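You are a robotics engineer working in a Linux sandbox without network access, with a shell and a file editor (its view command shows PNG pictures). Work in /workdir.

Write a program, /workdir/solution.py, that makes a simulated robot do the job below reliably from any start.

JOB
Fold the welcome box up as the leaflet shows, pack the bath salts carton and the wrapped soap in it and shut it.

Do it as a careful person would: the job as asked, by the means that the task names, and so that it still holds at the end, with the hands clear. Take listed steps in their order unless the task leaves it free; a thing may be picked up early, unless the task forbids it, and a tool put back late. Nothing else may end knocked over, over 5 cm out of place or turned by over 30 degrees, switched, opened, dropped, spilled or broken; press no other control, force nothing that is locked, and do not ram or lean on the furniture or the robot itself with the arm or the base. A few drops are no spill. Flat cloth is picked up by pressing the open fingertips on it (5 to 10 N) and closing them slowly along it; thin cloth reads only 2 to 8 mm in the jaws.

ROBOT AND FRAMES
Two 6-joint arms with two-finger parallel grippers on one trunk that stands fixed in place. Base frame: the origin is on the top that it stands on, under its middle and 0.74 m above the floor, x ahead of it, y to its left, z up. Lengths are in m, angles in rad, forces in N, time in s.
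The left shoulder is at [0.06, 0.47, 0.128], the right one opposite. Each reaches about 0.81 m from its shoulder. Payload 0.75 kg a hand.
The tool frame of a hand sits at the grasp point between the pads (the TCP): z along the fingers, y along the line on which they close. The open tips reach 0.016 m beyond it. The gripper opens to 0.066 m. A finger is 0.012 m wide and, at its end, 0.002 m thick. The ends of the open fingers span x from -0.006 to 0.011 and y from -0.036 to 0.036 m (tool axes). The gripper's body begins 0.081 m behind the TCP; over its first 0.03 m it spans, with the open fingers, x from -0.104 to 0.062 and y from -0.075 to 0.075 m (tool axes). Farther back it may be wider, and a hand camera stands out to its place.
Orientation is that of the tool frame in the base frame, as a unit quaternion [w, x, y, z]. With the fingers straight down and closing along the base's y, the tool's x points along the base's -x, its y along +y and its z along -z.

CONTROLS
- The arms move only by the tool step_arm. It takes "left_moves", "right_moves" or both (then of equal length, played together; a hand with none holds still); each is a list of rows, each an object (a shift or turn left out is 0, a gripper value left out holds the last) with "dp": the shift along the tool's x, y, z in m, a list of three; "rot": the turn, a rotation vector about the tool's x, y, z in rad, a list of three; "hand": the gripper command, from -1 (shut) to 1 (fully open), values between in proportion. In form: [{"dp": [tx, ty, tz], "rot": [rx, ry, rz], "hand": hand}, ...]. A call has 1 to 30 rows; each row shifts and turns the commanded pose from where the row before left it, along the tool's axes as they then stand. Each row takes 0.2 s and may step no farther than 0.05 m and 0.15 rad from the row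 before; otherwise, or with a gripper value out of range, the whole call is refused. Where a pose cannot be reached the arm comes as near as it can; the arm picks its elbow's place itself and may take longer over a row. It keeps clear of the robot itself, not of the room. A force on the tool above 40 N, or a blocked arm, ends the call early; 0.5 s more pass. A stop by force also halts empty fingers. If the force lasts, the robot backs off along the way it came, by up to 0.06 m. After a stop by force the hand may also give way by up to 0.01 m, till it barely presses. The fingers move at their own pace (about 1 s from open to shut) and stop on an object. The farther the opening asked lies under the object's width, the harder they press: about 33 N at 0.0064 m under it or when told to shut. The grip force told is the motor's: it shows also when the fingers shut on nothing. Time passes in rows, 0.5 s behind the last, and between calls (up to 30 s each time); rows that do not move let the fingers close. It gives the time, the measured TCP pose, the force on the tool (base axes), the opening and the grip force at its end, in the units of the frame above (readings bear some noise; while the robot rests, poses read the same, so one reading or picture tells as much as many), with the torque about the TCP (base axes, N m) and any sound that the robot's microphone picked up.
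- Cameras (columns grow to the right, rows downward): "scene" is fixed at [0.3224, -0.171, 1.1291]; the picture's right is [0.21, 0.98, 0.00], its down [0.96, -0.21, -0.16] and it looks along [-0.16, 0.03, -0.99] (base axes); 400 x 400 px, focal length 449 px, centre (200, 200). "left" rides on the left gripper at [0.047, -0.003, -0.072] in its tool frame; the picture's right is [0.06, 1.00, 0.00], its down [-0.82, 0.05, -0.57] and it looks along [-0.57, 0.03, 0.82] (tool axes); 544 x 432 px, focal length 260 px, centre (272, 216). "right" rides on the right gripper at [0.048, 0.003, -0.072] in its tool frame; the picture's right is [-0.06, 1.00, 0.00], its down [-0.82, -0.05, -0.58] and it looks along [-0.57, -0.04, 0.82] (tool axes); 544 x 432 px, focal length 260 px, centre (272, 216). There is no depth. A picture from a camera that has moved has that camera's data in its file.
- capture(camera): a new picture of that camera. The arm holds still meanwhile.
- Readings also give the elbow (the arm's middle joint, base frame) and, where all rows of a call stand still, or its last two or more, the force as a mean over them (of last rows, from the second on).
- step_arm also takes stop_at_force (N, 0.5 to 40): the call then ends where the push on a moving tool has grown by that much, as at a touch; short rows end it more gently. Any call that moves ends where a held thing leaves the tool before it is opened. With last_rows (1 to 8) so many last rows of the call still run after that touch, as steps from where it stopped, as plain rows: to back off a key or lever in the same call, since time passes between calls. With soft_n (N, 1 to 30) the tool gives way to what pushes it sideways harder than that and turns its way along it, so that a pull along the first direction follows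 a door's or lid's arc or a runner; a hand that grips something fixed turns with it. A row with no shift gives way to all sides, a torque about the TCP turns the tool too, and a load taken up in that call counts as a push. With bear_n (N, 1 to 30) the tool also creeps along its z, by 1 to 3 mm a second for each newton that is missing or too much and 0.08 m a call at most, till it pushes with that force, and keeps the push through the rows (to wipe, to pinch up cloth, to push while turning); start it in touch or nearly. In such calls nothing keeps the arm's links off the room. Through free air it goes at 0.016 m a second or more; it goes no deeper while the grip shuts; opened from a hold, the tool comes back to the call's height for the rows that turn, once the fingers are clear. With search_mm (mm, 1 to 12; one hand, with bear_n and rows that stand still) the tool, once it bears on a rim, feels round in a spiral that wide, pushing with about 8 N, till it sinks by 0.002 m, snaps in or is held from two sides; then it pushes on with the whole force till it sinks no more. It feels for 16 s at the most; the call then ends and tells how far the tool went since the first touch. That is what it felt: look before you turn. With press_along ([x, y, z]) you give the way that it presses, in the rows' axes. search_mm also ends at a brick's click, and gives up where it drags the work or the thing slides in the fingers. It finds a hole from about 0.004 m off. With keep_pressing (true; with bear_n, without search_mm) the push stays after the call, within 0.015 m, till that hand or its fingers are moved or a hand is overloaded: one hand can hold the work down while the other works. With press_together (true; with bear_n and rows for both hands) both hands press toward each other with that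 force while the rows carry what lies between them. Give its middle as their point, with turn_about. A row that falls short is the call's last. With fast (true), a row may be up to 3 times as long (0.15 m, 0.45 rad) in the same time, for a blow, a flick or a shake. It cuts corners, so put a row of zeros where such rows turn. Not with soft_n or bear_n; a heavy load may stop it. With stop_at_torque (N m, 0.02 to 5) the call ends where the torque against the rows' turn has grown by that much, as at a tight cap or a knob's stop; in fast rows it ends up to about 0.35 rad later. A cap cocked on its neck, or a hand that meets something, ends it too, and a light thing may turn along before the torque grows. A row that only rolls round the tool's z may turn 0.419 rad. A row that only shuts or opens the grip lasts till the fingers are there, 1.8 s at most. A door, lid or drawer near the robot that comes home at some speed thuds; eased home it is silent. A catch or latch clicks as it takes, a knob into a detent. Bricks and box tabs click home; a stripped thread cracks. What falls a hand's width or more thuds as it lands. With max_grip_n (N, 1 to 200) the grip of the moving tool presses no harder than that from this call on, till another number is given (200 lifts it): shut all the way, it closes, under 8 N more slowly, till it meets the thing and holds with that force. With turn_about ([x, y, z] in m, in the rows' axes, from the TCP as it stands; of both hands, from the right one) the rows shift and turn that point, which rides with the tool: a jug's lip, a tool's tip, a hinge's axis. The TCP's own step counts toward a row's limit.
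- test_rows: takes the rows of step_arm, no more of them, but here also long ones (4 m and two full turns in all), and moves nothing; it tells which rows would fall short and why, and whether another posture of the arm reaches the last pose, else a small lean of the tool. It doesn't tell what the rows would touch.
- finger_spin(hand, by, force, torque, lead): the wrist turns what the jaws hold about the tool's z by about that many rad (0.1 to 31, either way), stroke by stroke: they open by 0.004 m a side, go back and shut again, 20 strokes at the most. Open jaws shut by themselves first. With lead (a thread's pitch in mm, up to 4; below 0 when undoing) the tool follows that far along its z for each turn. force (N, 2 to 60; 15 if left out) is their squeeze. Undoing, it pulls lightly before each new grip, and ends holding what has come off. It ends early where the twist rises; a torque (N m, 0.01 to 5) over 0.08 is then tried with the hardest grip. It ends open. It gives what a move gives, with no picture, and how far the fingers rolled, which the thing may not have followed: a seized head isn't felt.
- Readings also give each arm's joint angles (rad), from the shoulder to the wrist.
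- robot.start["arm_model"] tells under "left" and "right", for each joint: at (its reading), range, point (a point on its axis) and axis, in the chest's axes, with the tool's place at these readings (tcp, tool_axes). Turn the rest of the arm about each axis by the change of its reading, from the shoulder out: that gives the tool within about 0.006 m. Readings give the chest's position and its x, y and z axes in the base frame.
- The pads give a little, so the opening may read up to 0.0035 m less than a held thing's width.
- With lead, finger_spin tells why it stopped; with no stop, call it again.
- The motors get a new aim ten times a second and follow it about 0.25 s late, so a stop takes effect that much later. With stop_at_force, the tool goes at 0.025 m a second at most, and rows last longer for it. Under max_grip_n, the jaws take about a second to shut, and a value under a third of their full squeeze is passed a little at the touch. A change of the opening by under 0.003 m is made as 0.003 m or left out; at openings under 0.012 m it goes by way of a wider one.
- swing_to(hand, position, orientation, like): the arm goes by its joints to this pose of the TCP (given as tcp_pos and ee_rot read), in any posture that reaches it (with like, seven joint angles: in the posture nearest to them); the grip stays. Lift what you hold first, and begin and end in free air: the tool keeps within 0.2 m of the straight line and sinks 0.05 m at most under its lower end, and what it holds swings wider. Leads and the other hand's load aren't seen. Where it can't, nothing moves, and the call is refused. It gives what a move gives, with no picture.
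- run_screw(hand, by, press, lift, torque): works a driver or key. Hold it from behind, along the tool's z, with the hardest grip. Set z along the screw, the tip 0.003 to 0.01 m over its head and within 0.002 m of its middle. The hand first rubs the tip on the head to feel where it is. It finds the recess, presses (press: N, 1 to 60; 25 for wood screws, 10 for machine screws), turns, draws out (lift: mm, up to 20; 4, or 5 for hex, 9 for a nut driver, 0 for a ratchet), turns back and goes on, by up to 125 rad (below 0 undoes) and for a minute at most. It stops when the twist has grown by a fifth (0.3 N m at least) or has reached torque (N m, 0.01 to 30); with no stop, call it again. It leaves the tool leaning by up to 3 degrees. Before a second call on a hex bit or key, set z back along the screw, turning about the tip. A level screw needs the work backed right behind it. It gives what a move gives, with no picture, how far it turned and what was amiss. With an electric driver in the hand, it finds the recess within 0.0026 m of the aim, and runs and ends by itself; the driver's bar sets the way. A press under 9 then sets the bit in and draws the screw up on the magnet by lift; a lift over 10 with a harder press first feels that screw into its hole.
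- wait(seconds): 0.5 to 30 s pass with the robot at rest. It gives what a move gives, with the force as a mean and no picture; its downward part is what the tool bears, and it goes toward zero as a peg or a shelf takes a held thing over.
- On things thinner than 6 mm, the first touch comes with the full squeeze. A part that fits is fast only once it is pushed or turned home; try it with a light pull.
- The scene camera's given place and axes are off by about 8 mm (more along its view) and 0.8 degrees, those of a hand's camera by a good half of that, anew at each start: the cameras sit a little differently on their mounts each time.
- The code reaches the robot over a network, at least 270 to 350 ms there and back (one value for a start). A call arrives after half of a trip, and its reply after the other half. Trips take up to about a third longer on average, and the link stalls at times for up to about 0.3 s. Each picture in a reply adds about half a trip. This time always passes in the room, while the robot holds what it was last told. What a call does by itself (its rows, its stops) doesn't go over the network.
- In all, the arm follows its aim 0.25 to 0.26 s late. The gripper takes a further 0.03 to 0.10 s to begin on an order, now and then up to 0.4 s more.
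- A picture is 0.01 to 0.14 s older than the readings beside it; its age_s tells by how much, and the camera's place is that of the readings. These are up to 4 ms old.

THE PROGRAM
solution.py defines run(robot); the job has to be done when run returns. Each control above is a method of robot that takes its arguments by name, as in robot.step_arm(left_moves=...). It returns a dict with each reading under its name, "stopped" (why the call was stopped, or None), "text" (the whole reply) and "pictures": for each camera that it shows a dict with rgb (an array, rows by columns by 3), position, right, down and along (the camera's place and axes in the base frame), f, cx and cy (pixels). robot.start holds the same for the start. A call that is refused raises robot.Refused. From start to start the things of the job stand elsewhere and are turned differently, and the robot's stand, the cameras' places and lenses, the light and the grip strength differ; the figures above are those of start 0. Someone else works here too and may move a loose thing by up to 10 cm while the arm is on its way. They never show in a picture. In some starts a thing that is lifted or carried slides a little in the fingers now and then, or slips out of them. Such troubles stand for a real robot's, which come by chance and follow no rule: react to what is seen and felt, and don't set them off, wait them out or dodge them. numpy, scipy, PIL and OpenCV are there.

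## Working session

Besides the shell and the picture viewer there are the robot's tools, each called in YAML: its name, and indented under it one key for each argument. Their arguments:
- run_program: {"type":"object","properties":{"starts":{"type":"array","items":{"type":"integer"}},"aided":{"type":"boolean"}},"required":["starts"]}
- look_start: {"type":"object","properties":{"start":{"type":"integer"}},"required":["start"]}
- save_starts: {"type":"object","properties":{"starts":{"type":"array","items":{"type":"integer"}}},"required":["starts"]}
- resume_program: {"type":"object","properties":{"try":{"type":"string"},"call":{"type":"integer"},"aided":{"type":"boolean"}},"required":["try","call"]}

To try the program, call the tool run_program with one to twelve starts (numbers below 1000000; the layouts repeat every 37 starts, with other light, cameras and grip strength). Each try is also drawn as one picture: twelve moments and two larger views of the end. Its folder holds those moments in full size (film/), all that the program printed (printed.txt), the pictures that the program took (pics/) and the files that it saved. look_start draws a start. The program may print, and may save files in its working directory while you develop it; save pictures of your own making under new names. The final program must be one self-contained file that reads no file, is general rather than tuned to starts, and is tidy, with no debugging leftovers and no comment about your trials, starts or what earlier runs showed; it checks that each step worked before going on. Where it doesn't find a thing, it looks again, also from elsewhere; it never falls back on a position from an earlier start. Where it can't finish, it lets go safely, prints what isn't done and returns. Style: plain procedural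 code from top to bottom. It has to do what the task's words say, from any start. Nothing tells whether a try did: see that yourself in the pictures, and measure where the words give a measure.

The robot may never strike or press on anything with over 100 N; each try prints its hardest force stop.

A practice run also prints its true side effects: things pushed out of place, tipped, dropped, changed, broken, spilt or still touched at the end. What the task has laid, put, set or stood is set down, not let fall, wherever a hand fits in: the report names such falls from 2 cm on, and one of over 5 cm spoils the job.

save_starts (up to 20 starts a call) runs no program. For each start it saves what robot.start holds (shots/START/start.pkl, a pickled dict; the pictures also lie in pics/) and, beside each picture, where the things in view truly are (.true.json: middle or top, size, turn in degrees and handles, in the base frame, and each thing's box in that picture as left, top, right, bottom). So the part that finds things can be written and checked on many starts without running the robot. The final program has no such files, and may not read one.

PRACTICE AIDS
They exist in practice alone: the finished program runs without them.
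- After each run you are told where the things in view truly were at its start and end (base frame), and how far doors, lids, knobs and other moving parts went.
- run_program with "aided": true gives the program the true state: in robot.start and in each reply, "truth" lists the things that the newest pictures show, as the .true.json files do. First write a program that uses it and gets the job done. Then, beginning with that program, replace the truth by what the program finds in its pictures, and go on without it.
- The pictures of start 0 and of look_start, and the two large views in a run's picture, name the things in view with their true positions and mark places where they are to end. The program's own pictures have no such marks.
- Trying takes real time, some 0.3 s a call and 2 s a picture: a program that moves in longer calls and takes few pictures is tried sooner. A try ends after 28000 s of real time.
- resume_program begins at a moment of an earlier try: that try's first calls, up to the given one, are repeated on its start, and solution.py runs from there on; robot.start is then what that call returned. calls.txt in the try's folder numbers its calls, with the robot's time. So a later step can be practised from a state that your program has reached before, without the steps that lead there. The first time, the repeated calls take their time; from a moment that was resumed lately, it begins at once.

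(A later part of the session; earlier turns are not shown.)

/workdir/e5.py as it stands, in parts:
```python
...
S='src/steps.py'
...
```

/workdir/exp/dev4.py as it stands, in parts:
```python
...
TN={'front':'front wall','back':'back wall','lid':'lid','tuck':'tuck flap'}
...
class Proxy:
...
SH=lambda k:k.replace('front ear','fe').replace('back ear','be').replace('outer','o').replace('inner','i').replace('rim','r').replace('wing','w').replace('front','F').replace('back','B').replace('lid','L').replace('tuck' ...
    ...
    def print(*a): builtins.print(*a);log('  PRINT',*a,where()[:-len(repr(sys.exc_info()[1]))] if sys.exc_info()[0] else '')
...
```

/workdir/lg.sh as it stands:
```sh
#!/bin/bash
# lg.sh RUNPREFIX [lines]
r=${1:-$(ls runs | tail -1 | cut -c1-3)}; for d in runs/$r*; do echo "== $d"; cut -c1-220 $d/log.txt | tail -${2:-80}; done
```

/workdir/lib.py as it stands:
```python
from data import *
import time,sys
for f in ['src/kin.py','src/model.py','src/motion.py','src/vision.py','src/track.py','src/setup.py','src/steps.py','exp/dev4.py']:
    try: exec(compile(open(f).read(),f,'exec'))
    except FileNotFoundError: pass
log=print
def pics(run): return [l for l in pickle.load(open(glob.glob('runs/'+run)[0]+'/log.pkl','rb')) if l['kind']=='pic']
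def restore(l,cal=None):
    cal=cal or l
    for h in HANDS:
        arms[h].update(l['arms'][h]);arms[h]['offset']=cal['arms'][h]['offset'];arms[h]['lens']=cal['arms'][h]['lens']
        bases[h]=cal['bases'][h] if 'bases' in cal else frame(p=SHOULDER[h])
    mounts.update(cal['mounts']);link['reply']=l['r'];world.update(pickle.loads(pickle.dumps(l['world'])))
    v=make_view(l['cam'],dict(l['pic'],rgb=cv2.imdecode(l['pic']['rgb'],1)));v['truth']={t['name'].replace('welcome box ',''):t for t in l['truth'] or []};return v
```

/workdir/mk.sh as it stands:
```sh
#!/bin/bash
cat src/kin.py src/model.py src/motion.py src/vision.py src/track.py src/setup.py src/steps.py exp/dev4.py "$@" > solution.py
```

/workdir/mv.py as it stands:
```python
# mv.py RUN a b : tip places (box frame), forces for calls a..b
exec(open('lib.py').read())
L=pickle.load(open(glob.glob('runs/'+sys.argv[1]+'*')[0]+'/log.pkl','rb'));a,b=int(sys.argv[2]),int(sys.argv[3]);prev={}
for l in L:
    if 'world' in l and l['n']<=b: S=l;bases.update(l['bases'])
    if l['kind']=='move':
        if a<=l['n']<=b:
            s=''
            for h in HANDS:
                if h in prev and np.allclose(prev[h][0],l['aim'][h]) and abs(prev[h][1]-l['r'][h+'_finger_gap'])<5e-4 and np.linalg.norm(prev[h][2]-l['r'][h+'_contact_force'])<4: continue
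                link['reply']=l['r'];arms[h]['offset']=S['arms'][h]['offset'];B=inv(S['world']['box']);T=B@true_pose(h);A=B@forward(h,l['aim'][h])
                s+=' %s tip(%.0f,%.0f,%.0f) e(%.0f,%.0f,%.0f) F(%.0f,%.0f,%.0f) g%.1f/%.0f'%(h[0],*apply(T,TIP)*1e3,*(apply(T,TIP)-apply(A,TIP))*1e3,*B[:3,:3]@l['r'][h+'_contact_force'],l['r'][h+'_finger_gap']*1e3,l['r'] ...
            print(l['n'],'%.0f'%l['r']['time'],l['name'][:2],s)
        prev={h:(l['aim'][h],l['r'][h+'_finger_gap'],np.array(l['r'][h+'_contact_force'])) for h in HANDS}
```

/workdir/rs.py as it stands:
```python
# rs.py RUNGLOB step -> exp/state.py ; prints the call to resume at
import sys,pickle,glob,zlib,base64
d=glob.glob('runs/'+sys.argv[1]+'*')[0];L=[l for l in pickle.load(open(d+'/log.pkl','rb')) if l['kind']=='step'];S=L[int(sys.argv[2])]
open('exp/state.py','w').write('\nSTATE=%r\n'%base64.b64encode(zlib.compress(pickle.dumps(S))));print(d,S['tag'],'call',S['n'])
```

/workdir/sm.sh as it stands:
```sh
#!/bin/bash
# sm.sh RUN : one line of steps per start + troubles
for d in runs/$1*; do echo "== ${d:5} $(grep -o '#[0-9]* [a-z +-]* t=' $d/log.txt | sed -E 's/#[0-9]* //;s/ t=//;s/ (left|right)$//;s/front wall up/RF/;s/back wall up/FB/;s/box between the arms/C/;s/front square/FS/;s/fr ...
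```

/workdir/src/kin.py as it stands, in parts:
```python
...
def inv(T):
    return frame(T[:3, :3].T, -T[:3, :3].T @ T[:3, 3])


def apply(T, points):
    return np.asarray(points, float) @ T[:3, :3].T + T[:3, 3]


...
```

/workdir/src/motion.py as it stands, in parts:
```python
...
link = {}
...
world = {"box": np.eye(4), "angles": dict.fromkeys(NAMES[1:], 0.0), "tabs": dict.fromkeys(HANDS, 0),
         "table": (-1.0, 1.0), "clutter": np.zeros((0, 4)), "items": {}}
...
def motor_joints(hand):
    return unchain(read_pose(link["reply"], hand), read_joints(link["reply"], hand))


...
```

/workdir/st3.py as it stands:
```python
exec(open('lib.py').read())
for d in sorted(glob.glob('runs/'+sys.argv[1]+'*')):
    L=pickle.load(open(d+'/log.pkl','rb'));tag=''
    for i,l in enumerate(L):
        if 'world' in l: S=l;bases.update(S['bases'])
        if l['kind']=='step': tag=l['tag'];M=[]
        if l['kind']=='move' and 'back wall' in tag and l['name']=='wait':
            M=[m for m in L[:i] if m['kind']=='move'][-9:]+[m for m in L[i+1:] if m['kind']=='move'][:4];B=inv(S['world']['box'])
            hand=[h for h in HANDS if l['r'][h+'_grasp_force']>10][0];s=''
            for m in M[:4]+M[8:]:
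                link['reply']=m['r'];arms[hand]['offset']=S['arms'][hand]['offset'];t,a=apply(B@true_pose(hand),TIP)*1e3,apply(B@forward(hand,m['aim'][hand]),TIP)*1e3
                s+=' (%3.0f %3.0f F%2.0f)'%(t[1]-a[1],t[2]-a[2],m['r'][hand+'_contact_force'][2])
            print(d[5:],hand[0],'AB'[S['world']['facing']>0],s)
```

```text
truly, parts that move: welcome box left lid wing turns from 90 (shut) to 0 (open) degrees: 0 at the start, -25.8 to 0.5 on the way, -5.5 at the end; welcome box left back ear turns from 90 (shut) to 0 (open) degrees: 0 at the start, -1.4 to 0.4 on the way, -0 at the end; welcome box left wall top turns from 90 (shut) to 0 (open) degrees: -0 at the start, -0 to -0 on the way, -0 at the end; welcome box left inner wall turns from 90 (shut) to 0 (open) degrees: -0 at the start, -0 to -0 on the way, 0 at the end; welcome box left outer wall turns from 90 (shut) to 0 (open) degrees: -0 at the start, -0 to 0.9 on the way, 0.9 at the end; welcome box lid turns from 90 (shut) to 0 (open) degrees: 0 at the start, -9.3 to 19.4 on the way, 5.3 at the end; welcome box back wall turns from 90 (shut) to 0 (open) degrees: -0 at the start, -0.1 to 138.3 on the way, 79.3 at the end; welcome box right lid wing turns from 90 (shut) to 0 (open) degrees: 0 at the start, 0 to 17.4 on the way, 7 at the end
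back wall up: stopped in row 25 (right hand): the force on the tool passed its limit at 40 N (the readings are from after the stop); the commanded pose is now the measured one

start 174: the program ran to its end; ended at 393 s after 233 calls; force stops 0; side effects: hk gift left front ear is still touched; picture: runs/074_start174/film.png
truly, at the start (base frame, m): welcome box middle [0.122, -0.146, 0.001], turned -85.0 degrees; bath salts carton middle [0.159, 0.235, 0.009], turned -149.0 degrees; welcome box inside top [0.126, -0.146, 0.002], turned -85.0 degrees; wrapped soap middle [0.29, 0.116, 0.009], turned 153.0 degrees; welcome box right lid wing middle [0.3, -0.229, 0.001], turned to 0.0 degrees (shut 90.0, open 0.0); leaflet middle [0.536, -0.145, 0.133], turned -89.0 degrees; welcome box tuck flap middle [0.369, -0.124, 0.001], turned to -0.0 degrees (shut 90.0, open 0.0); welcome box lid middle [0.289, -0.131, 0.001], turned to -0.0 degrees (shut 90.0, open 0.0); welcome box right back ear middle [0.214, -0.246, 0.001], turned to 0.0 degrees (shut 90.0, open 0.0); welcome box back wall middle [0.206, -0.139, 0.001], turned to -0.0 degrees (shut 90.0, open 0.0); welcome box left lid wing middle [0.282, -0.032, 0.001], turned to 0.0 degrees (shut 90.0, open 0.0); guest shampoo miniature middle [0.44, 0.25, 0.028], turned 171.0 degrees; welcome box right outer wall middle [0.132, -0.26, 0.001], turned to -0.0 degrees (shut 90.0, open 0.0); welcome box right wall top middle [0.135, -0.291, 0.001], turned to 0.0 degrees (shut 90.0, open 0.0); welcome box left back ear middle [0.194, -0.031, 0.001], turned to 0.0 degrees (shut 90.0, open 0.0); welcome box right inner wall middle [0.138, -0.321, 0.001], turned to 0.0 degrees (shut 90.0, open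 0.0)
truly, at the end (base frame, m): welcome box middle [-0.055, -0.112, 0.057], turned -149.0 degrees; bath salts carton middle [0.221, 0.327, 0.009], turned -151.0 degrees; welcome box inside top [-0.054, -0.113, 0.053], turned -149.0 degrees; wrapped soap middle [0.32, 0.238, 0.009], turned 155.0 degrees; welcome box tuck flap middle [0.038, -0.265, 0.068], turned to 1.2 degrees (shut 90.0, open 0.0); welcome box left lid wing middle [0.088, -0.157, 0.026], turned to -9.3 degrees (shut 90.0, open 0.0); welcome box left front ear middle [0.022, -0.03, 0.121], turned to 1.0 degrees (shut 90.0, open 0.0); welcome box lid middle [0.002, -0.206, 0.028], turned to 29.4 degrees (shut 90.0, open 0.0); guest shampoo miniature middle [0.44, 0.25, 0.028], turned 171.0 degrees; welcome box left wall top middle [0.07, -0.037, 0.057], turned to 0.0 degrees (shut 90.0, open 0.0); welcome box left inner wall middle [0.096, -0.021, 0.057], turned to -0.0 degrees (shut 90.0, open 0.0); welcome box left outer wall middle [0.043, -0.053, 0.057], turned to 0.3 degrees (shut 90.0, open 0.0); welcome box front wall middle [-0.071, -0.085, 0.121], turned to -67.9 degrees (shut 90.0, open 0.0); welcome box left back ear middle [0.054, -0.083, 0.001], turned to 0.7 degrees (shut 90.0, open 0.0); leaflet middle [0.536, -0.145, 0.133], turned -89.0 degrees; welcome box right lid wing middle [-0.082, -0.257, 0.031], turned to 7.2 degrees (shut 90.0, open 0.0)
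truly, parts that move: welcome box right lid wing turns from 90 (shut) to 0 (open) degrees: 0 at the start, 0 to 19.3 on the way, 7.2 at the end; welcome box tuck flap turns from 90 (shut) to 0 (open) degrees: -0 at the start, -0 to 2.7 on the way, 1.2 at the end; welcome box lid turns from 90 (shut) to 0 (open) degrees: -0 at the start, -10.2 to 64.7 on the way, 29.4 at the end; welcome box right back ear turns from 90 (shut) to 0 (open) degrees: 0 at the start, -6.7 to 22.3 on the way, -1.2 at the end; welcome box back wall turns from 90 (shut) to 0 (open) degrees: -0 at the start, -0.1 to 143.8 on the way, 85.2 at the end; welcome box left lid wing turns from 90 (shut) to 0 (open) degrees: 0 at the start, -31.9 to 0.8 on the way, -9.3 at the end; welcome box right outer wall turns from 90 (shut) to 0 (open) degrees: -0 at the start, -54.3 to 0.3 on the way, -21.6 at the end; welcome box right wall top turns from 90 (shut) to 0 (open) degrees: 0 at the start, -1.4 to 0 on the way, -0.8 at the end

start 179: the program ran to its end; ended at 1462 s after 887 calls; force stops 0; side effects: none; picture: runs/074_start179/film.png
truly, at the start (base frame, m): welcome box middle [0.062, -0.208, 0.001], turned -89.0 degrees; bath salts carton middle [0.277, 0.045, 0.009], turned -90.0 degrees; welcome box inside top [0.066, -0.207, 0.002], turned -89.0 degrees; wrapped soap middle [0.454, 0.095, 0.009], turned -83.0 degrees; guest shampoo miniature middle [0.44, 0.25, 0.028], turned 171.0 degrees; leaflet middle [0.46, -0.24, 0.133], turned -98.0 degrees; welcome box right lid wing middle [0.232, -0.305, 0.001], turned to 0.0 degrees (shut 90.0, open 0.0); welcome box right back ear middle [0.146, -0.315, 0.001], turned to 0.0 degrees (shut 90.0, open 0.0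); welcome box tuck flap middle [0.31, -0.205, 0.001], turned to -0.0 degrees (shut 90.0, open 0.0); welcome box right inner wall middle [0.063, -0.383, 0.001], turned to 0.0 degrees (shut 90.0, open 0.0); welcome box lid middle [0.23, -0.206, 0.001], turned to -0.0 degrees (shut 90.0, open 0.0); welcome box right wall top middle [0.063, -0.353, 0.001], turned to 0.0 degrees (shut 90.0, open 0.0); welcome box right outer wall middle [0.063, -0.322, 0.001], turned to -0.0 degrees (shut 90.0, open 0.0); welcome box back wall middle [0.146, -0.207, 0.001], turned to -0.0 degrees (shut 90.0, open 0.0)
truly, at the end (base frame, m): welcome box left wall top middle [0.185, 0.079, 0.058], turned to 89.8 degrees (shut 90.0, open 0.0); welcome box right wall top middle [0.182, -0.088, 0.058], turned to 88.5 degrees (shut 90.0, open 0.0); welcome box left lid wing middle [0.184, 0.07, 0.035], turned to 97.7 degrees (shut 90.0, open 0.0); welcome box right lid wing middle [0.181, -0.079, 0.035], turned to 98.3 degrees (shut 90.0, open 0.0); welcome box left outer wall middle [0.185, 0.081, 0.03], turned to 89.5 degrees (shut 90.0, open 0.0); welcome box right outer wall middle [0.182, -0.091, 0.03], turned to 89.5 degrees (shut 90.0, open 0.0); welcome box left inner wall middle [0.185, 0.077, 0.03], turned to 90.0 degrees (shut 90.0, open 0.0); welcome box right inner wall middle [0.182, -0.086, 0.03], turned to 90.8 degrees (shut 90.0, open 0.0); welcome box lid middle [0.183, -0.005, 0.056], turned to 91.0 degrees (shut 90.0, open 0.0); welcome box front wall middle [0.127, -0.004, 0.029], turned to 89.3 degrees (shut 90.0, open 0.0); welcome box tuck flap middle [0.129, -0.004, 0.028], turned to 88.6 degrees (shut 90.0, open 0.0); welcome box back wall middle [0.239, -0.006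, 0.03], turned to 91.2 degrees (shut 90.0, open 0.0); leaflet middle [0.46, -0.24, 0.133], turned -98.0 degrees; guest shampoo miniature middle [0.44, 0.25, 0.028], turned 171.0 degrees
truly, parts that move: welcome box right lid wing turns from 90 (shut) to 0 (open) degrees: 0 at the start, -0.3 to 170 on the way, 98.3 at the end; welcome box right back ear turns from 90 (shut) to 0 (open) degrees: 0 at the start, -1 to 152.8 on the way, 89.5 at the end; welcome box tuck flap turns from 90 (shut) to 0 (open) degrees: -0 at the start, -0.2 to 120.1 on the way, 88.6 at the end; welcome box right inner wall turns from 90 (shut) to 0 (open) degrees: 0 at the start, -8.2 to 97.4 on the way, 90.8 at the end; welcome box lid turns from 90 (shut) to 0 (open) degrees: -0 at the start, -23.9 to 91 on the way, 91 at the end; welcome box right wall top turns from 90 (shut) to 0 (open) degrees: 0 at the start, -8.8 to 101.2 on the way, 88.5 at the end; welcome box right outer wall turns from 90 (shut) to 0 (open) degrees: -0 at the start, -16.7 to 90.4 on the way, 89.5 at the end; welcome box back wall turns from 90 (shut) to 0 (open) degrees: -0 at the start, -0 to 141.2 on the way, 91.2 at the end
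front: out of reach would meet
wrapped soap packed: stopped in row 6 (left hand): the held thing left the tool; the commanded pose is now the measured one

start 180: the program ran to its end; ended at 371 s after 212 calls; force stops 1, the hardest at 42 N; side effects: hk gift left side is still touched; picture: runs/074_start180/film.png
truly, at the start (base frame, m): welcome box middle [0.034, -0.189, 0.001], turned -111.0 degrees; bath salts carton middle [0.131, 0.118, 0.009], turned 22.0 degrees; welcome box inside top [0.038, -0.19, 0.002], turned -111.0 degrees; wrapped soap middle [0.348, 0.056, 0.009], turned 54.0 degrees; welcome box tuck flap middle [0.266, -0.278, 0.001], turned to -0.0 degrees (shut 90.0, open 0.0); leaflet middle [0.534, -0.198, 0.133], turned -91.0 degrees; guest shampoo miniature middle [0.44, 0.25, 0.028], turned 171.0 degrees; welcome box right lid wing middle [0.157, -0.342, 0.001], turned to 0.0 degrees (shut 90.0, open 0.0); welcome box lid middle [0.191, -0.249, 0.001], turned to -0.0 degrees (shut 90.0, open 0.0); welcome box left lid wing middle [0.228, -0.158, 0.001], turned to 0.0 degrees (shut 90.0, open 0.0); welcome box right back ear middle [0.073, -0.319, 0.001], turned to 0.0 degrees (shut 90.0, open 0.0); welcome box back wall middle [0.113, -0.219, 0.001], turned to -0.0 degrees (shut 90.0, open 0.0); welcome box left back ear middle [0.151, -0.118, 0.001], turned to 0.0 degrees (shut 90.0, open 0.0)
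truly, at the end (base frame, m): welcome box middle [0.004, -0.114, 0.058], turned -114.0 degrees; bath salts carton middle [0.043, 0.208, 0.009], turned 20.0 degrees; welcome box inside top [0.005, -0.115, 0.055], turned -114.0 degrees; wrapped soap middle [0.317, 0.235, 0.009], turned 59.0 degrees; welcome box tuck flap middle [0.181, -0.194, 0.022], turned to 0.8 degrees (shut 90.0, open 0.0); welcome box front wall middle [-0.018, -0.105, 0.134], turned to -40.8 degrees (shut 90.0, open 0.0); welcome box right front ear middle [-0.061, -0.204, 0.134], turned to 1.5 degrees (shut 90.0, open 0.0); welcome box right lid wing middle [0.07, -0.252, 0.012], turned to 7.2 degrees (shut 90.0, open 0.0); welcome box lid middle [0.109, -0.161, 0.009], turned to 10.2 degrees (shut 90.0, open 0.0); welcome box left front ear middle [0.027, -0.007, 0.134], turned to 0.7 degrees (shut 90.0, open 0.0); welcome box left inner wall middle [0.075, 0.046, 0.058], turned to -0.0 degrees (shut 90.0, open 0.0); guest shampoo miniature middle [0.44, 0.25, 0.028], turned 171.0 degrees; welcome box left lid wing middle [0.151, -0.072, 0.009], turned to -1.4 degrees (shut 90.0, open 0.0); welcome box right outer wall middle [-0.053, -0.211, 0.058], turned to -25.1 degrees (shut 90.0, open 0.0); welcome box left wall top middle [0.063, 0.018, 0.058], turned to -0.0 degrees (shut 90.0, open 0.0); leaflet middle [0.534, -0.198, 0.133], turned -91.0 degrees
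truly, parts that move: welcome box tuck flap turns from 90 (shut) to 0 (open) degrees: -0 at the start, -0 to 0.9 on the way, 0.8 at the end; welcome box right lid wing turns from 90 (shut) to 0 (open) degrees: 0 at the start, 0 to 17.4 on the way, 7.2 at the end; welcome box lid turns from 90 (shut) to 0 (open) degrees: -0 at the start, -9.5 to 28.8 on the way, 10.2 at the end; welcome box left lid wing turns from 90 (shut) to 0 (open) degrees: 0 at the start, -16.9 to 1 on the way, -1.4 at the end; welcome box right back ear turns from 90 (shut) to 0 (open) degrees: 0 at the start, -7.5 to 20.5 on the way, -0.1 at the end; welcome box back wall turns from 90 (shut) to 0 (open) degrees: -0 at the start, -0.6 to 146.7 on the way, 84.5 at the end; welcome box left back ear turns from 90 (shut) to 0 (open) degrees: 0 at the start, -0.4 to 0.4 on the way, 0.3 at the end; welcome box right outer wall turns from 90 (shut) to 0 (open) degrees: -0 at the start, -57.9 to 0.4 on the way, -25.1 at the end
back wall up: stopped in row 29 (right hand): the force on the tool passed its limit at 42 N (the readings are from after the stop); the commanded pose is now the measured one

start 178: the program ran to its end; ended at 1293 s after 804 calls; force stops 0; side effects: none; picture: runs/074_start178/film.png
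truly, at the start (base frame, m): welcome box middle [0.027, -0.164, 0.001], turned -124.0 degrees; bath salts carton middle [0.12, 0.197, 0.009], turned 160.0 degrees; welcome box inside top [0.03, -0.166, 0.002], turned -124.0 degrees; wrapped soap middle [0.314, 0.083, 0.009], turned -20.0 degrees; welcome box left inner wall middle [0.125, -0.018, 0.001], turned to 0.0 degrees (shut 90.0, open 0.0); welcome box left back ear middle [0.156, -0.121, 0.001], turned to 0.0 degrees (shut 90.0, open 0.0); welcome box left wall top middle [0.108, -0.044, 0.001], turned to 0.0 degrees (shut 90.0, open 0.0); leaflet middle [0.428, -0.211, 0.133], turned -85.0 degrees; welcome box left lid wing middle [0.223, -0.177, 0.001], turned to 0.0 degrees (shut 90.0, open 0.0); welcome box left outer wall middle [0.091, -0.069, 0.001], turned to -0.0 degrees (shut 90.0, open 0.0); welcome box tuck flap middle [0.232, -0.303, 0.001], turned to -0.0 degrees (shut 90.0, open 0.0); welcome box lid middle [0.166, -0.258, 0.001], turned to -0.0 degrees (shut 90.0, open 0.0); welcome box left front ear middle [0.019, -0.028, 0.001], turned to -0.0 degrees (shut 90.0, open 0.0); welcome box back wall middle [0.097, -0.211, 0.001], turned to -0.0 degrees (shut 90.0, open 0.0); guest shampoo miniature middle [0.39, 0.3, 0.028], turned 171.0 degrees; welcome box right lid wing middle [0.112, -0.341, 0.001], turned to 0.0 degrees (shut 90.0, open 0.0)
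truly, at the end (base frame, m): welcome box left wall top middle [0.182, 0.064, 0.058], turned to 86.3 degrees (shut 90.0, open 0.0); welcome box right wall top middle [0.18, -0.104, 0.058], turned to 89.0 degrees (shut 90.0, open 0.0); welcome box left lid wing middle [0.181, 0.055, 0.035], turned to 98.1 degrees (shut 90.0, open 0.0); welcome box right lid wing middle [0.18, -0.094, 0.035], turned to 98.4 degrees (shut 90.0, open 0.0); welcome box left outer wall middle [0.182, 0.066, 0.03], turned to 89.6 degrees (shut 90.0, open 0.0); welcome box right outer wall middle [0.18, -0.106, 0.03], turned to 89.5 degrees (shut 90.0, open 0.0); welcome box left inner wall middle [0.182, 0.061, 0.03], turned to 93.6 degrees (shut 90.0, open 0.0); welcome box right inner wall middle [0.18, -0.101, 0.03], turned to 90.7 degrees (shut 90.0, open 0.0); welcome box lid middle [0.181, -0.02, 0.056], turned to 91.1 degrees (shut 90.0, open 0.0); welcome box front wall middle [0.125, -0.02, 0.029], turned to 89.3 degrees (shut 90.0, open 0.0); welcome box tuck flap middle [0.127, -0.02, 0.028], turned to 88.5 degrees (shut 90.0, open 0.0); welcome box back wall middle [0.236, -0.02, 0.03], turned to 91.1 degrees (shut 90.0, open 0.0); leaflet middle [0.428, -0.211, 0.133], turned -85.0 degrees; guest shampoo miniature middle [0.39, 0.3, 0.028], turned 171.0 degrees
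truly, parts that move: welcome box left inner wall turns from 90 (shut) to 0 (open) degrees: 0 at the start, -0.2 to 108.9 on the way, 93.6 at the end; welcome box left back ear turns from 90 (shut) to 0 (open) degrees: 0 at the start, 0 to 145.9 on the way, 89.5 at the end; welcome box left wall top turns from 90 (shut) to 0 (open) degrees: 0 at the start, -0.1 to 92.9 on the way, 86.3 at the end; welcome box left lid wing turns from 90 (shut) to 0 (open) degrees: 0 at the start, -0.4 to 170.2 on the way, 98.1 at the end; welcome box left outer wall turns from 90 (shut) to 0 (open) degrees: -0 at the start, -0 to 90.5 on the way, 89.6 at the end; welcome box tuck flap turns from 90 (shut) to 0 (open) degrees: -0 at the start, -4.5 to 120.5 on the way, 88.5 at the end; welcome box lid turns from 90 (shut) to 0 (open) degrees: -0 at the start, -23.9 to 91.1 on the way, 91.1 at the end; welcome box left front ear turns from 90 (shut) to 0 (open) degrees: -0 at the start, -27.7 to 145.1 on the way, 89.5 at the end

start 165: the program ran to its end; ended at 1300 s after 776 calls; force stops 0; side effects: none; picture: runs/074_start165/film.png
truly, at the start (base frame, m): welcome box middle [0.21, 0.074, 0.001], turned 77.0 degrees; bath salts carton middle [0.189, -0.228, 0.009], turned -24.0 degrees; welcome box inside top [0.206, 0.075, 0.002], turned 77.0 degrees; wrapped soap middle [0.049, -0.148, 0.009], turned -16.0 degrees; welcome box front wall middle [0.292, 0.056, 0.001], turned to 0.0 degrees (shut 90.0, open 0.0); welcome box right front ear middle [0.314, 0.161, 0.001], turned to -0.0 degrees (shut 90.0, open 0.0); welcome box left front ear middle [0.266, -0.049, 0.001], turned to -0.0 degrees (shut 90.0, open 0.0); welcome box right outer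 wall middle [0.235, 0.186, 0.001], turned to -0.0 degrees (shut 90.0, open 0.0); welcome box right wall top middle [0.242, 0.216, 0.001], turned to 0.0 degrees (shut 90.0, open 0.0); welcome box left outer wall middle [0.184, -0.037, 0.001], turned to -0.0 degrees (shut 90.0, open 0.0); welcome box right inner wall middle [0.249, 0.246, 0.001], turned to 0.0 degrees (shut 90.0, open 0.0); welcome box left wall top middle [0.177, -0.067, 0.001], turned to 0.0 degrees (shut 90.0, open 0.0); welcome box left inner wall middle [0.171, -0.097, 0.001], turned to 0.0 degrees (shut 90.0, open 0.0); welcome box back wall middle [0.127, 0.093, 0.001], turned to -0.0 degrees (shut 90.0, open 0.0); welcome box right back ear middle [0.153, 0.198, 0.001], turned to 0.0 degrees (shut 90.0, open 0.0); welcome box left back ear middle [0.105, -0.013, 0.001], turned to 0.0 degrees (shut 90.0, open 0.0)
truly, at the end (base frame, m): welcome box middle [0.255, -0.008, 0.001], turned 90.0 degrees; welcome box left wall top middle [0.256, -0.091, 0.058], turned to 87.3 degrees (shut 90.0, open 0.0); welcome box right wall top middle [0.254, 0.076, 0.058], turned to 86.7 degrees (shut 90.0, open 0.0); welcome box left lid wing middle [0.257, -0.082, 0.035], turned to 97.6 degrees (shut 90.0, open 0.0); welcome box right lid wing middle [0.255, 0.067, 0.035], turned to 98.8 degrees (shut 90.0, open 0.0); welcome box left outer wall middle [0.256, -0.094, 0.03], turned to 89.5 degrees (shut 90.0, open 0.0); welcome box left inner wall middle [0.256, -0.089, 0.03], turned to 92.2 degrees (shut 90.0, open 0.0); welcome box right outer wall middle [0.254, 0.078, 0.03], turned to 89.6 degrees (shut 90.0, open 0.0); welcome box right inner wall middle [0.254, 0.074, 0.03], turned to 93.3 degrees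 (shut 90.0, open 0.0); welcome box lid middle [0.255, -0.008, 0.056], turned to 90.9 degrees (shut 90.0, open 0.0); welcome box front wall middle [0.311, -0.007, 0.029], turned to 89.2 degrees (shut 90.0, open 0.0); welcome box back wall middle [0.199, -0.008, 0.03], turned to 91.2 degrees (shut 90.0, open 0.0)
truly, parts that move: welcome box front wall turns from 90 (shut) to 0 (open) degrees: 0 at the start, -29.3 to 151.1 on the way, 89.2 at the end; welcome box right front ear turns from 90 (shut) to 0 (open) degrees: -0 at the start, -23.5 to 146.5 on the way, 89.5 at the end; welcome box left front ear turns from 90 (shut) to 0 (open) degrees: -0 at the start, -23.5 to 145.6 on the way, 89.5 at the end; welcome box right outer wall turns from 90 (shut) to 0 (open) degrees: -0 at the start, -0.8 to 90.4 on the way, 89.6 at the end; welcome box right wall top turns from 90 (shut) to 0 (open) degrees: 0 at the start, 0 to 103.8 on the way, 86.7 at the end; welcome box left outer wall turns from 90 (shut) to 0 (open) degrees: -0 at the start, -1.7 to 90.4 on the way, 89.5 at the end; welcome box right inner wall turns from 90 (shut) to 0 (open) degrees: 0 at the start, -0.1 to 110.2 on the way, 93.3 at the end; welcome box left wall top turns from 90 (shut) to 0 (open) degrees: 0 at the start, 0 to 101.1 on the way, 87.3 at the end
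wrapped soap packed: the right hand missed the wrapped soap

start 187: the program ran to its end; ended at 345 s after 208 calls; force stops 0; side effects: none; picture: runs/074_start187/film.png
truly, at the start (base frame, m): welcome box middle [0.056, -0.204, 0.001], turned -58.0 degrees; bath salts carton middle [0.2, 0.104, 0.009], turned 129.0 degrees; welcome box inside top [0.059, -0.202, 0.002], turned -58.0 degrees; wrapped soap middle [0.361, 0.076, 0.009], turned 6.0 degrees; leaflet middle [0.495, -0.205, 0.133], turned -102.0 degrees; guest shampoo miniature middle [0.44, 0.25, 0.028], turned 171.0 degrees; welcome box right inner wall middle [0.149, -0.353, 0.001], turned to 0.0 degrees (shut 90.0, open 0.0); welcome box right back ear middle [0.184, -0.252, 0.001], turned to 0.0 degrees (shut 90.0, open 0.0); welcome box right wall top middle [0.133, -0.327, 0.001], turned to 0.0 degrees (shut 90.0, open 0.0); welcome box right lid wing middle [0.252, -0.198, 0.001], turned to 0.0 degrees (shut 90.0, open 0.0); welcome box right outer wall middle [0.117, -0.301, 0.001], turned to -0.0 degrees (shut 90.0, open 0.0); welcome box right front ear middle [0.043, -0.34, 0.001], turned to -0.0 degrees (shut 90.0, open 0.0); welcome box lid middle [0.198, -0.115, 0.001], turned to -0.0 degrees (shut 90.0, open 0.0)
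truly, at the end (base frame, m): welcome box middle [-0.028, -0.141, 0.076], turned -144.0 degrees; bath salts carton middle [0.322, 0.225, 0.009], turned 128.0 degrees; welcome box inside top [-0.029, -0.14, 0.072], turned -144.0 degrees; wrapped soap middle [0.247, 0.318, 0.009], turned 12.0 degrees; welcome box left front ear middle [0.068, -0.09, 0.146], turned to 1.1 degrees (shut 90.0, open 0.0); welcome box front wall middle [-0.02, -0.152, 0.147], turned to -66.5 degrees (shut 90.0, open 0.0); welcome box left outer wall middle [0.065, -0.075, 0.076], turned to 0.9 degrees (shut 90.0, open 0.0); welcome box left wall top middle [0.09, -0.057, 0.076], turned to 0.1 degrees (shut 90.0, open 0.0); welcome box left inner wall middle [0.115, -0.04, 0.076], turned to 0.1 degrees (shut 90.0, open 0.0); welcome box tuck flap middle [0.063, -0.267, 0.004], turned to 1.2 degrees (shut 90.0, open 0.0); welcome box right front ear middle [-0.106, -0.218, 0.147], turned to 5.9 degrees (shut 90.0, open 0.0); welcome box left lid wing middle [0.098, -0.146, 0.002], turned to -1.6 degrees (shut 90.0, open 0.0); leaflet middle [0.495, -0.205, 0.133], turned -102.0 degrees; guest shampoo miniature middle [0.44, 0.25, 0.028], turned 171.0 degrees; welcome box lid middle [0.016, -0.202, 0.002], turned to 29.9 degrees (shut 90.0, open 0.0); welcome box left back ear middle [0.056, -0.073, 0.015], turned to -1.4 degrees (shut 90.0, open 0.0)
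truly, parts that move: welcome box right inner wall turns from 90 (shut) to 0 (open) degrees: 0 at the start, -1.2 to 0 on the way, -0.9 at the end; welcome box right back ear turns from 90 (shut) to 0 (open) degrees: 0 at the start, -11.3 to 20.1 on the way, -1.6 at the end; welcome box right wall top turns from 90 (shut) to 0 (open) degrees: 0 at the start, -1.4 to 0 on the way, -0.8 at the end; welcome box right lid wing turns from 90 (shut) to 0 (open) degrees: 0 at the start, 0 to 17.2 on the way, 7.5 at the end; welcome box right outer wall turns from 90 (shut) to 0 (open) degrees: -0 at the start, -54.1 to 0.3 on the way, -20.5 at the end; welcome box right front ear turns from 90 (shut) to 0 (open) degrees: -0 at the start, -0 to 18.1 on the way, 5.9 at the end; welcome box lid turns from 90 (shut) to 0 (open) degrees: -0 at the start, -9.8 to 59.3 on the way, 29.9 at the end; welcome box back wall turns from 90 (shut) to 0 (open) degrees: -0 at the start, -0.5 to 145.6 on the way, 93.2 at the end
```

```bash
cd /workdir && ./sm.sh 074; grep -H FORCE runs/074*/log.txt | cut -c10-90
```

```text
== 074_start159 RF RF RF RF RF FB FB  t=288
    raise Trouble("the box is not in sight")
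<run_path>.Trouble: the box is not in sight
== 074_start160 RF RF RF RF FB C front fe+ be+ fe- be- S+ S- pB pW w+ w- tuck q+ q- L end  t=1147
== 074_start165 RF RF RF RF RF FB C front fe+ be+ fe- be- S+ S- pB pW fW pW w+ w- tuck q+ q- L end  t=1298
508   PRINT wrapped soap packed: the right hand missed the wrapped soap do_job pack put 
== 074_start166 RF RF RF RF RF RF RF RF RF RF RF RF RF  t=268
153   PRINT front wall up: no place to take hold of the front wall do_job raise_front edge_place 
158   PRINT front wall up: no place to take hold of the front wall do_job raise_front edge_place 
163   PRINT front wall up: no place to take hold of the front wall do_job raise_front edge_place 
166   PRINT front wall up: no place to take hold of the front wall do_job raise_front edge_place 
169   PRINT front wall up: no place to take hold of the front wall do_job raise_front edge_place 
172   PRINT front wall up: no place to take hold of the front wall do_job raise_front edge_place 
175   PRINT front wall up: no place to take hold of the front wall do_job raise_front edge_place 
178   PRINT front wall up: no place to take hold of the front wall do_job raise_front edge_place 
== 074_start169 RF RF RF RF FB FB  t=255
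    raise Trouble("the box is not in sight")
<run_path>.Trouble: the box is not in sight
== 074_start170 RF RF RF RF RF RF RF RF RF RF RF RF RF  t=365
90   ! ['right hand out of reach, approached as far as the arm can: row 3 (row 3: the arm would mee']
90   PRINT front wall up: out of reach would meet do_job raise_front slide press_on move 
103   ! ['right hand out of reach, approached as far as the arm can: row 3 (row 3: the arm would mee']
103   PRINT front wall up: out of reach would meet do_job raise_front slide press_on move 
116   ! ['right hand out of reach, approached as far as the arm can: row 3 (row 3: the arm would mee']
116   PRINT front wall up: out of reach would meet do_job raise_front slide press_on move 
129   ! ['right hand out of reach, approached as far as the arm can: row 3 (row 3: the arm would mee']
129   PRINT front wall up: out of reach would meet do_job raise_front slide press_on move 
== 074_start172 RF RF RF RF RF FB FB  t=354
242   ! ['stopped in row 25 (right hand): the force on the tool passed its limit at 40 N (the readin']
242   PRINT back wall up: stopped in row 25 (right hand): the force on the tool passed its limit at 40 N (the readings are from after the stop); the c
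    raise Trouble("the box is not in sight")
<run_path>.Trouble: the box is not in sight
== 074_start174 RF RF RF RF RF FB FB  t=308
    raise Trouble("the box is not in sight")
<run_path>.Trouble: the box is not in sight
== 074_start178 RF RF RF RF RF FB FB C front fe- be- fe+ be+ S- S+ pB pW w- w+ tuck q- q+ L end  t=1292
527 REFUSED swing_to it found no way there; nothing moved
== 074_start179 RF RF RF RF FB FB C C front front fe- be- fe+ be+ S- C S+ pB pW fW pW w- w+ tuck q- q+ L end  t=1461
105 REFUSED swing_to it found no way there; nothing moved
271   ! ['left hand out of reach, approached as far as the arm can: row 2 (row 2: the arm would meet']
271   PRINT front: out of reach would meet do_job square_front push_over follow move 
== 074_start180 RF RF RF RF FB FB  t=291
197   ! ['stopped in row 29 (right hand): the force on the tool passed its limit at 42 N (the readin']
197   PRINT back wall up: stopped in row 29 (right hand): the force on the tool passed its limit at 42 N (the readings are from after the stop); the c
    raise Trouble("the box is not in sight")
<run_path>.Trouble: the box is not in sight
== 074_start187 RF RF RF RF FB FB  t=260
    raise Trouble("the box is not in sight")
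<run_path>.Trouble: the box is not in sight
start159/log.txt:203   FORCE left [-0.9, -14.5, -5.5]
start159/log.txt:210   FORCE right [4.1, -3.3, 16.3]
start169/log.txt:175   FORCE left [-1.8, -13.2, -6.6]
start169/log.txt:181   FORCE right [2.2, -8.8, 23.8]
start169/log.txt:182   FORCE right [7.1, -5.0, 16.4]
start174/log.txt:163   FORCE right [4.6, -0.6, 14.3]
start174/log.txt:210   FORCE left [-0.6, -14.3, -5.1]
start174/log.txt:211   FORCE left [-1.9, -13.6, -5.8]
start174/log.txt:217   FORCE right [5.6, 0.1, 13.7]
start178/log.txt:469   FORCE left [-2.1, 7.5, 12.9]
start178/log.txt:470   FORCE left [-1.2, 7.1, 12.1]
start179/log.txt:267   FORCE right [-2.3, -3.4, 15.4]
start180/log.txt:144   FORCE right [2.2, -3.9, 15.0]
start180/log.txt:190   FORCE left [-1.2, -13.8, -5.2]
start180/log.txt:191   FORCE left [-1.6, -12.8, -6.5]
start187/log.txt:131   FORCE right [4.7, -0.6, 15.3]
start187/log.txt:185   FORCE left [-1.2, -13.4, -6.3]
start187/log.txt:186   FORCE left [-1.5, -12.9, -6.4]
```

```bash
cd /workdir; python3 st3.py 074; ./lg.sh 074_start187 12 | cut -c1-200; python3 mv.py 074_start187 170 200; ls runs/074_start187/film
```

```text
074_start159 r A  ( -4  -0 F 6) ( -2  -1 F 9) ( -0  -2 F10) (  1  -2 F11) (  4  -6 F 6) (  1  -5 F 1) (  6   5 F16) ( 10   7 F11) ( -0   2 F 2)
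074_start160 l B  ( -0   2 F-1) ( -5   2 F 5) ( -2   1 F 9) ( -1   1 F10) (  2  -3 F 5) (  0  -2 F 3) (  0   0 F 7) (  1   0 F 1) (  0   0 F 0)
074_start165 r B  ( -2   4 F-0) ( -4   1 F 2) ( -2   1 F 6) ( -2   1 F 9) (  4  -7 F 4) (  2  -6 F 1) ( -0   1 F 2) ( -0   0 F 0) ( -0   0 F 0)
074_start169 r A  ( -0   0 F-1) ( -3   1 F 7) ( -2   1 F 9) (  0   0 F14) (  3  -4 F 5) (  0  -4 F 1) (  2   8 F24) ( 11   7 F16) ( -0   2 F 3)
074_start172 r A  (  0   1 F-0) (  0   1 F 0) ( -2   1 F 3) ( -1   0 F10) (  3  -1 F 7) (  1  -1 F 3) ( 36  76 F 2) ( -4  -0 F-1) ( -4   3 F-2)
074_start174 r A  (  1   0 F-0) ( -3  -1 F 4) ( -2  -1 F 7) ( -0  -1 F11) (  3  -3 F 7) ( -0  -2 F 2) (  6   5 F14) (  9   7 F12) ( -0   3 F 1)
074_start178 r A  ( -0  -0 F-0) ( -0  -0 F-1) ( -2   0 F 3) (  0  -2 F 8) ( -0  -3 F 6) ( -1  -3 F 2) (  1   1 F 2) (  1   1 F 1) (  0   1 F 1)
074_start179 r A  ( -3   1 F 4) ( -1  -1 F 2) (  0  -3 F 5) (  1  -4 F 9) (  2 -10 F 2) (  0  -4 F-2) ( -1   1 F 2) (  0   0 F-1) ( -0   1 F-0)
074_start180 r A  (  0   0 F 0) (  0   0 F-0) ( -4   1 F 4) ( -1   0 F 9) (  3  -2 F 7) (  1  -3 F 2) ( 20  31 F 4) ( -2   3 F 1) ( -4   7 F-2)
074_start187 r A  (  0  -0 F-0) (  0  -0 F-1) ( -4   0 F 4) ( -2  -0 F 9) (  3  -2 F 8) (  2  -2 F 3) (  4   2 F12) (  5   5 F11) ( -1   2 F 2)
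== runs/074_start187
                                  ~~~~^^^^^^^^^^^
  File "solution.py", line 2056, in main
    def main(tries): do_job(tries)
                     ~~~~~~^^^^^^^
  File "solution.py", line 1972, in do_job
    views = look(changed)
  File "solution.py", line 2028, in look
    v=_look(worked,*a,**k);report(v,worked);return v
  File "solution.py", line 1184, in look
    raise Trouble("the box is not in sight")
<run_path>.Trouble: the box is not in sight

170 274 st  r tip(45,-79,31) e(0,-1,-0) F(-0,0,1) g34.9/0
171 275 st  r tip(45,-79,30) e(-0,-1,-1) F(1,-2,3) g1.4/20
172 278 st  r tip(45,-57,38) e(-0,-1,0) F(-2,-2,-0) g1.4/20
173 280 st  l tip(-441,-69,332) e(-0,-0,3) F(-1,-1,-1) g1.8/0
174 282 sw  l tip(-255,94,255) e(-0,-0,0) F(-1,-3,-1) g1.8/0
175 284 sw  l tip(-56,128,53) e(2,-2,1) F(-3,-5,1) g1.8/0
176 285 st  l tip(-57,128,11) e(1,-3,-1) F(0,1,1) g1.8/0
177 287 st  l tip(-57,128,6) e(1,-3,-1) F(0,1,1) g1.8/0
178 288 st  l tip(-57,128,5) e(1,-3,-1) F(0,1,1) g1.8/0
179 289 st  l tip(-57,128,5) e(1,-2,0) F(-0,0,2) g1.8/0
180 290 st  l tip(-56,128,5) e(1,-2,1) F(-1,-1,3) g1.4/0
181 291 st  l tip(-56,128,4) e(2,-2,2) F(-2,-1,4) g1.4/0
182 292 st  l tip(-57,129,4) e(1,-2,1) F(0,1,10) g0.4/0
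183 297 st  r tip(46,72,148) e(1,-4,0) F(-1,-1,4) g1.4/20
184 298 st  r tip(46,73,148) e(1,-2,-0) F(-1,-0,9) g1.4/20
185 300 st  l tip(-72,114,32) e(22,-23,-5) F(12,5,-6) g1.4/0 r tip(44,79,149) e(-1,3,1) F(-3,2,12) g1.4/20
186 301 st  l tip(-106,114,64) e(27,-29,-11) F(12,5,-6) g1.1/0
187 303 st  l tip(-132,140,85) e(1,-4,9) F(1,1,1) g65.9/0 r tip(44,78,148) e(-1,3,-0) F(-4,1,5) g1.1/20
188 305 sw  l tip(-441,-68,328) e(-1,1,-1) F(0,2,1) g65.9/0
189 308 st  r tip(46,163,103) e(1,3,-2) F(-1,3,8) g1.1/20
190 311 wa 
191 312 st 
192 318 st  r tip(43,-52,40) e(-2,4,2) F(4,3,12) g7.6/20
193 324 st  r tip(36,-68,38) e(-9,5,5) F(-2,3,11) g6.5/20
194 326 st  r tip(44,-75,35) e(-1,-1,2) F(1,3,2) g32.4/0
195 327 st  r tip(55,-98,81) e(1,0,-1) F(-1,-1,-2) g32.4/0
196 329 sw  l tip(-191,-111,239) e(-0,-1,-1) F(0,-0,1) g65.9/0
197 331 st  r tip(56,-100,83) e(1,-1,2) F(-1,-2,-2) g65.9/0
198 332 sw  r tip(146,-86,215) e(-1,-1,0) F(-1,-2,2) g65.9/0
00_0s.png
01_20s.png
02_43s.png
03_74s.png
04_93s.png
05_117s.png
06_143s.png
07_177s.png
08_208s.png
09_250s.png
10_303s.png
11_345s.png
```

View /workdir/runs/074_start187/film.png

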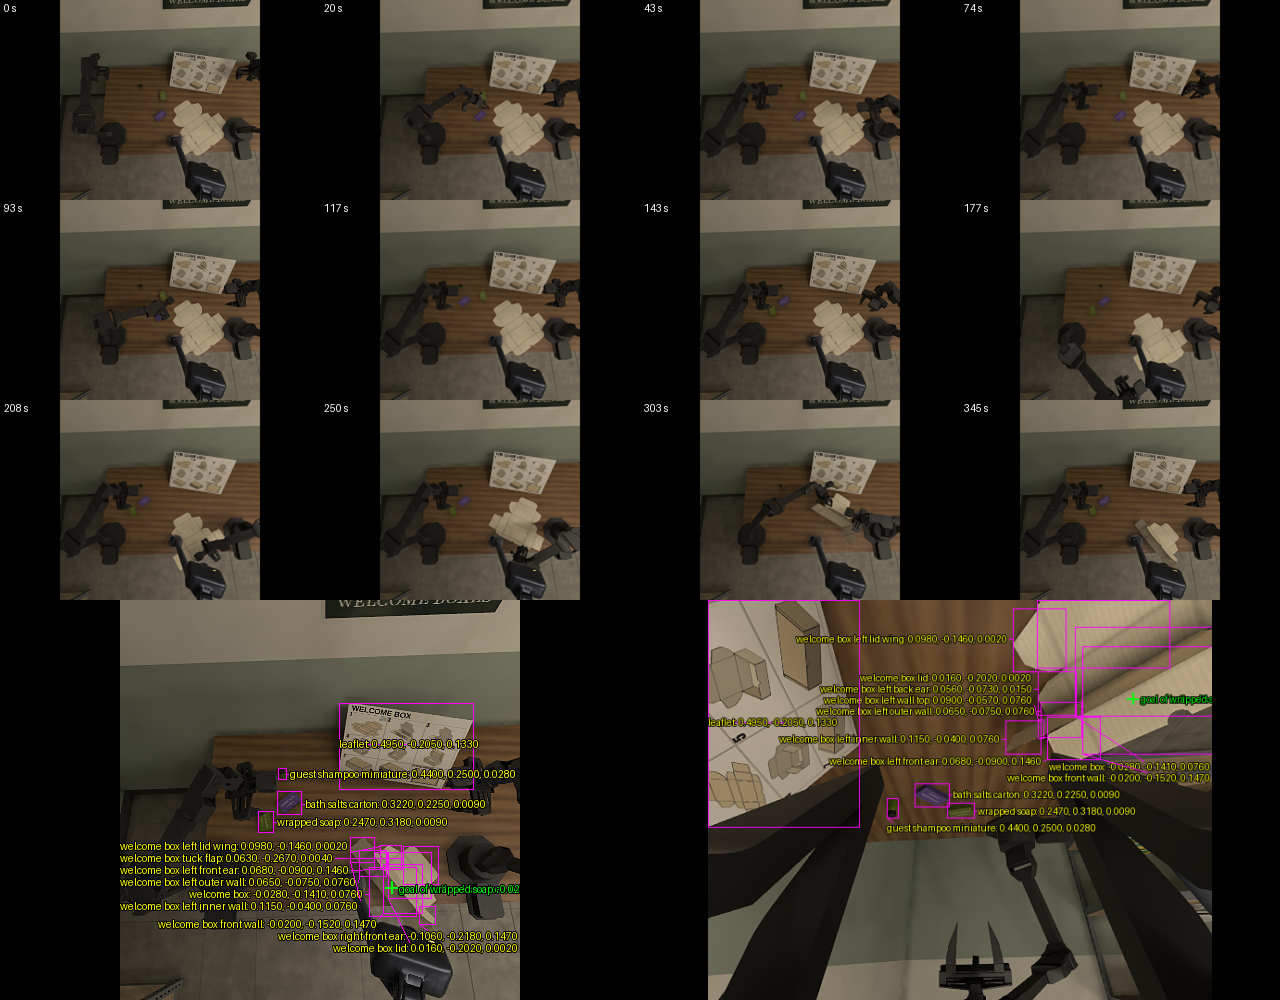

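```bash
cd /workdir && cat > jq.py <<'E'
exec(open('lib.py').read())
L=pickle.load(open(glob.glob('runs/'+sys.argv[1]+'*')[0]+'/log.pkl','rb'));h=sys.argv[4]
for l in L:
    if 'world' in l: S=l
    if l['kind']=='move' and int(sys.argv[2])<=l['n']<=int(sys.argv[3]):
        link['reply']=l['r'];q=motor_joints(h)+S['arms'][h]['offset'];print(l['n'],np.degrees(l['aim'][h]).round(1),np.degrees(q-l['aim'][h]).round(1),l['r'][h+'_contact_force'],l['r'][h+'_torque'])
E
python3 jq.py 074_start187 181 188 left; python3 mv.py 074_start172 232 243 | cut -c1-130;  python3 mv.py 074_start178 200 260 | grep -A8 "g0.[0-9]/0" | tail -12| cut -c1-130
```

```text
181 [-64.3  59.4  45.  -47.5  61.4   7.6] [-0.2 -0.3  0.3 -0.2 -0.  -0.1] [-0.1, 2.7, 4.2] [0.11, 0.0, -0.12]
182 [-64.3  59.4  45.  -47.5  61.4   7.6] [-0.2 -0.3  0.5 -0.3 -0.2 -0.2] [1.1, -1.0, 9.6] [0.08, 0.14, -0.08]
183 [-64.3  59.4  45.  -47.5  61.4   7.6] [-0.1 -0.3  0.5 -0.5 -0.3 -0.1] [0.8, -0.6, 10.0] [0.06, 0.12, -0.06]
184 [-64.3  59.4  45.  -47.5  61.4   7.6] [-0.1 -0.3  0.5 -0.5 -0.3 -0.1] [0.4, -1.4, 9.5] [0.05, 0.09, -0.09]
185 [-61.   52.3  52.2 -47.8  63.8  10.1] [-2.8  0.6 -0.1 -0.4 -0.1 -0.5] [-1.2, -13.4, -6.3] [-0.24, -0.09, 0.31]
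186 [-57.2  46.1  56.5 -47.4  67.7  11.3] [-3.7  0.7  0.8 -0.  -0.4  0.4] [-1.5, -12.9, -6.4] [0.4, -0.44, 0.09]
187 [-57.2  46.1  56.5 -47.4  67.7  11.3] [-0.2 -1.2  0.6  0.1  0.3  0. ] [0.2, -0.7, 0.9] [0.02, 0.03, -0.04]
188 [-39.4 -25.1  94.4 -16.9  96.1  46.6] [ 0.1  0.3 -0.1  0.1  0.2  0.1] [1.4, -1.2, 0.9] [-0.06, -0.02, 0.02]
232 394 st  l tip(-57,129,3) e(1,-1,1) F(-3,-3,10) g1.5/0
233 399 st  r tip(45,73,150) e(0,-2,1) F(0,-1,3) g1.1/33
234 400 st  r tip(46,74,148) e(1,-1,0) F(-4,-1,10) g1.1/33
235 401 st  l tip(-72,114,33) e(21,-23,-3) F(11,5,-4) g2.3/0
236 403 st  l tip(-106,114,63) e(26,-29,-11) F(12,4,-5) g2.3/0
237 404 st  l tip(-131,138,81) e(1,-5,6) F(1,-1,-0) g65.7/0 r tip(45,80,147) e(-0,4,-1) F(-3,2,6) g0.8/33
238 407 sw  l tip(-431,-72,328) e(-0,0,-1) F(1,2,1) g65.7/0
239 409 st  r tip(47,163,104) e(2,3,-1) F(-0,2,7) g0.8/33
240 412 wa 
241 413 st 
242 419 st  r tip(19,-20,114) e(-26,36,76) F(-3,3,2) g1.1/33
243 420 st  r tip(22,-24,114) e(3,-4,-0) F(-1,-0,-1) g31.9/0
208 331 st  l tip(-59,134,3) e(-2,2,-1) F(-3,-4,9) g0.8/0
209 336 st  r tip(47,75,148) e(1,-2,0) F(1,-2,3) g0.8/33
210 338 st  r tip(47,77,146) e(1,0,-2) F(-3,-1,8) g0.8/32
211 339 st  l tip(-87,137,44) e(1,-0,0) F(4,6,-1) g1.5/0
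212 340 st  l tip(-123,145,87) e(-1,1,1) F(5,5,-1) g1.5/0
213 342 st  l tip(-124,143,86) e(-2,-1,-0) F(5,7,-1) g65.7/0
214 345 sw  l tip(-448,-53,327) e(0,1,-1) F(1,2,2) g65.7/0
215 347 st  r tip(49,161,101) e(3,-0,-3) F(-1,2,6) g0.8/33
216 350 wa 
```

```bash
cd /workdir && cat > exp/h5.py <<'E'

def main(tries):
    for c in ('left','right','scene'): link['robot'].capture(camera=c)
    T=D['truth'];loc=lambda k:(apply(inv(world['box'])@D['OFF'],T[k]['centre'])*1000).round()
    log(*['%s=%.0f@%s'%(SH(k),T[TN[k]]['now'],loc(TN[k])) for k in TN if TN[k] in T and T[TN[k]]['n']>0],'box',loc('welcome box'))
E
python3 rs.py 074_start187 5 && ./mk.sh exp/state.py exp/h5.py
```

```text
runs/074_start187 back wall up call 164
```

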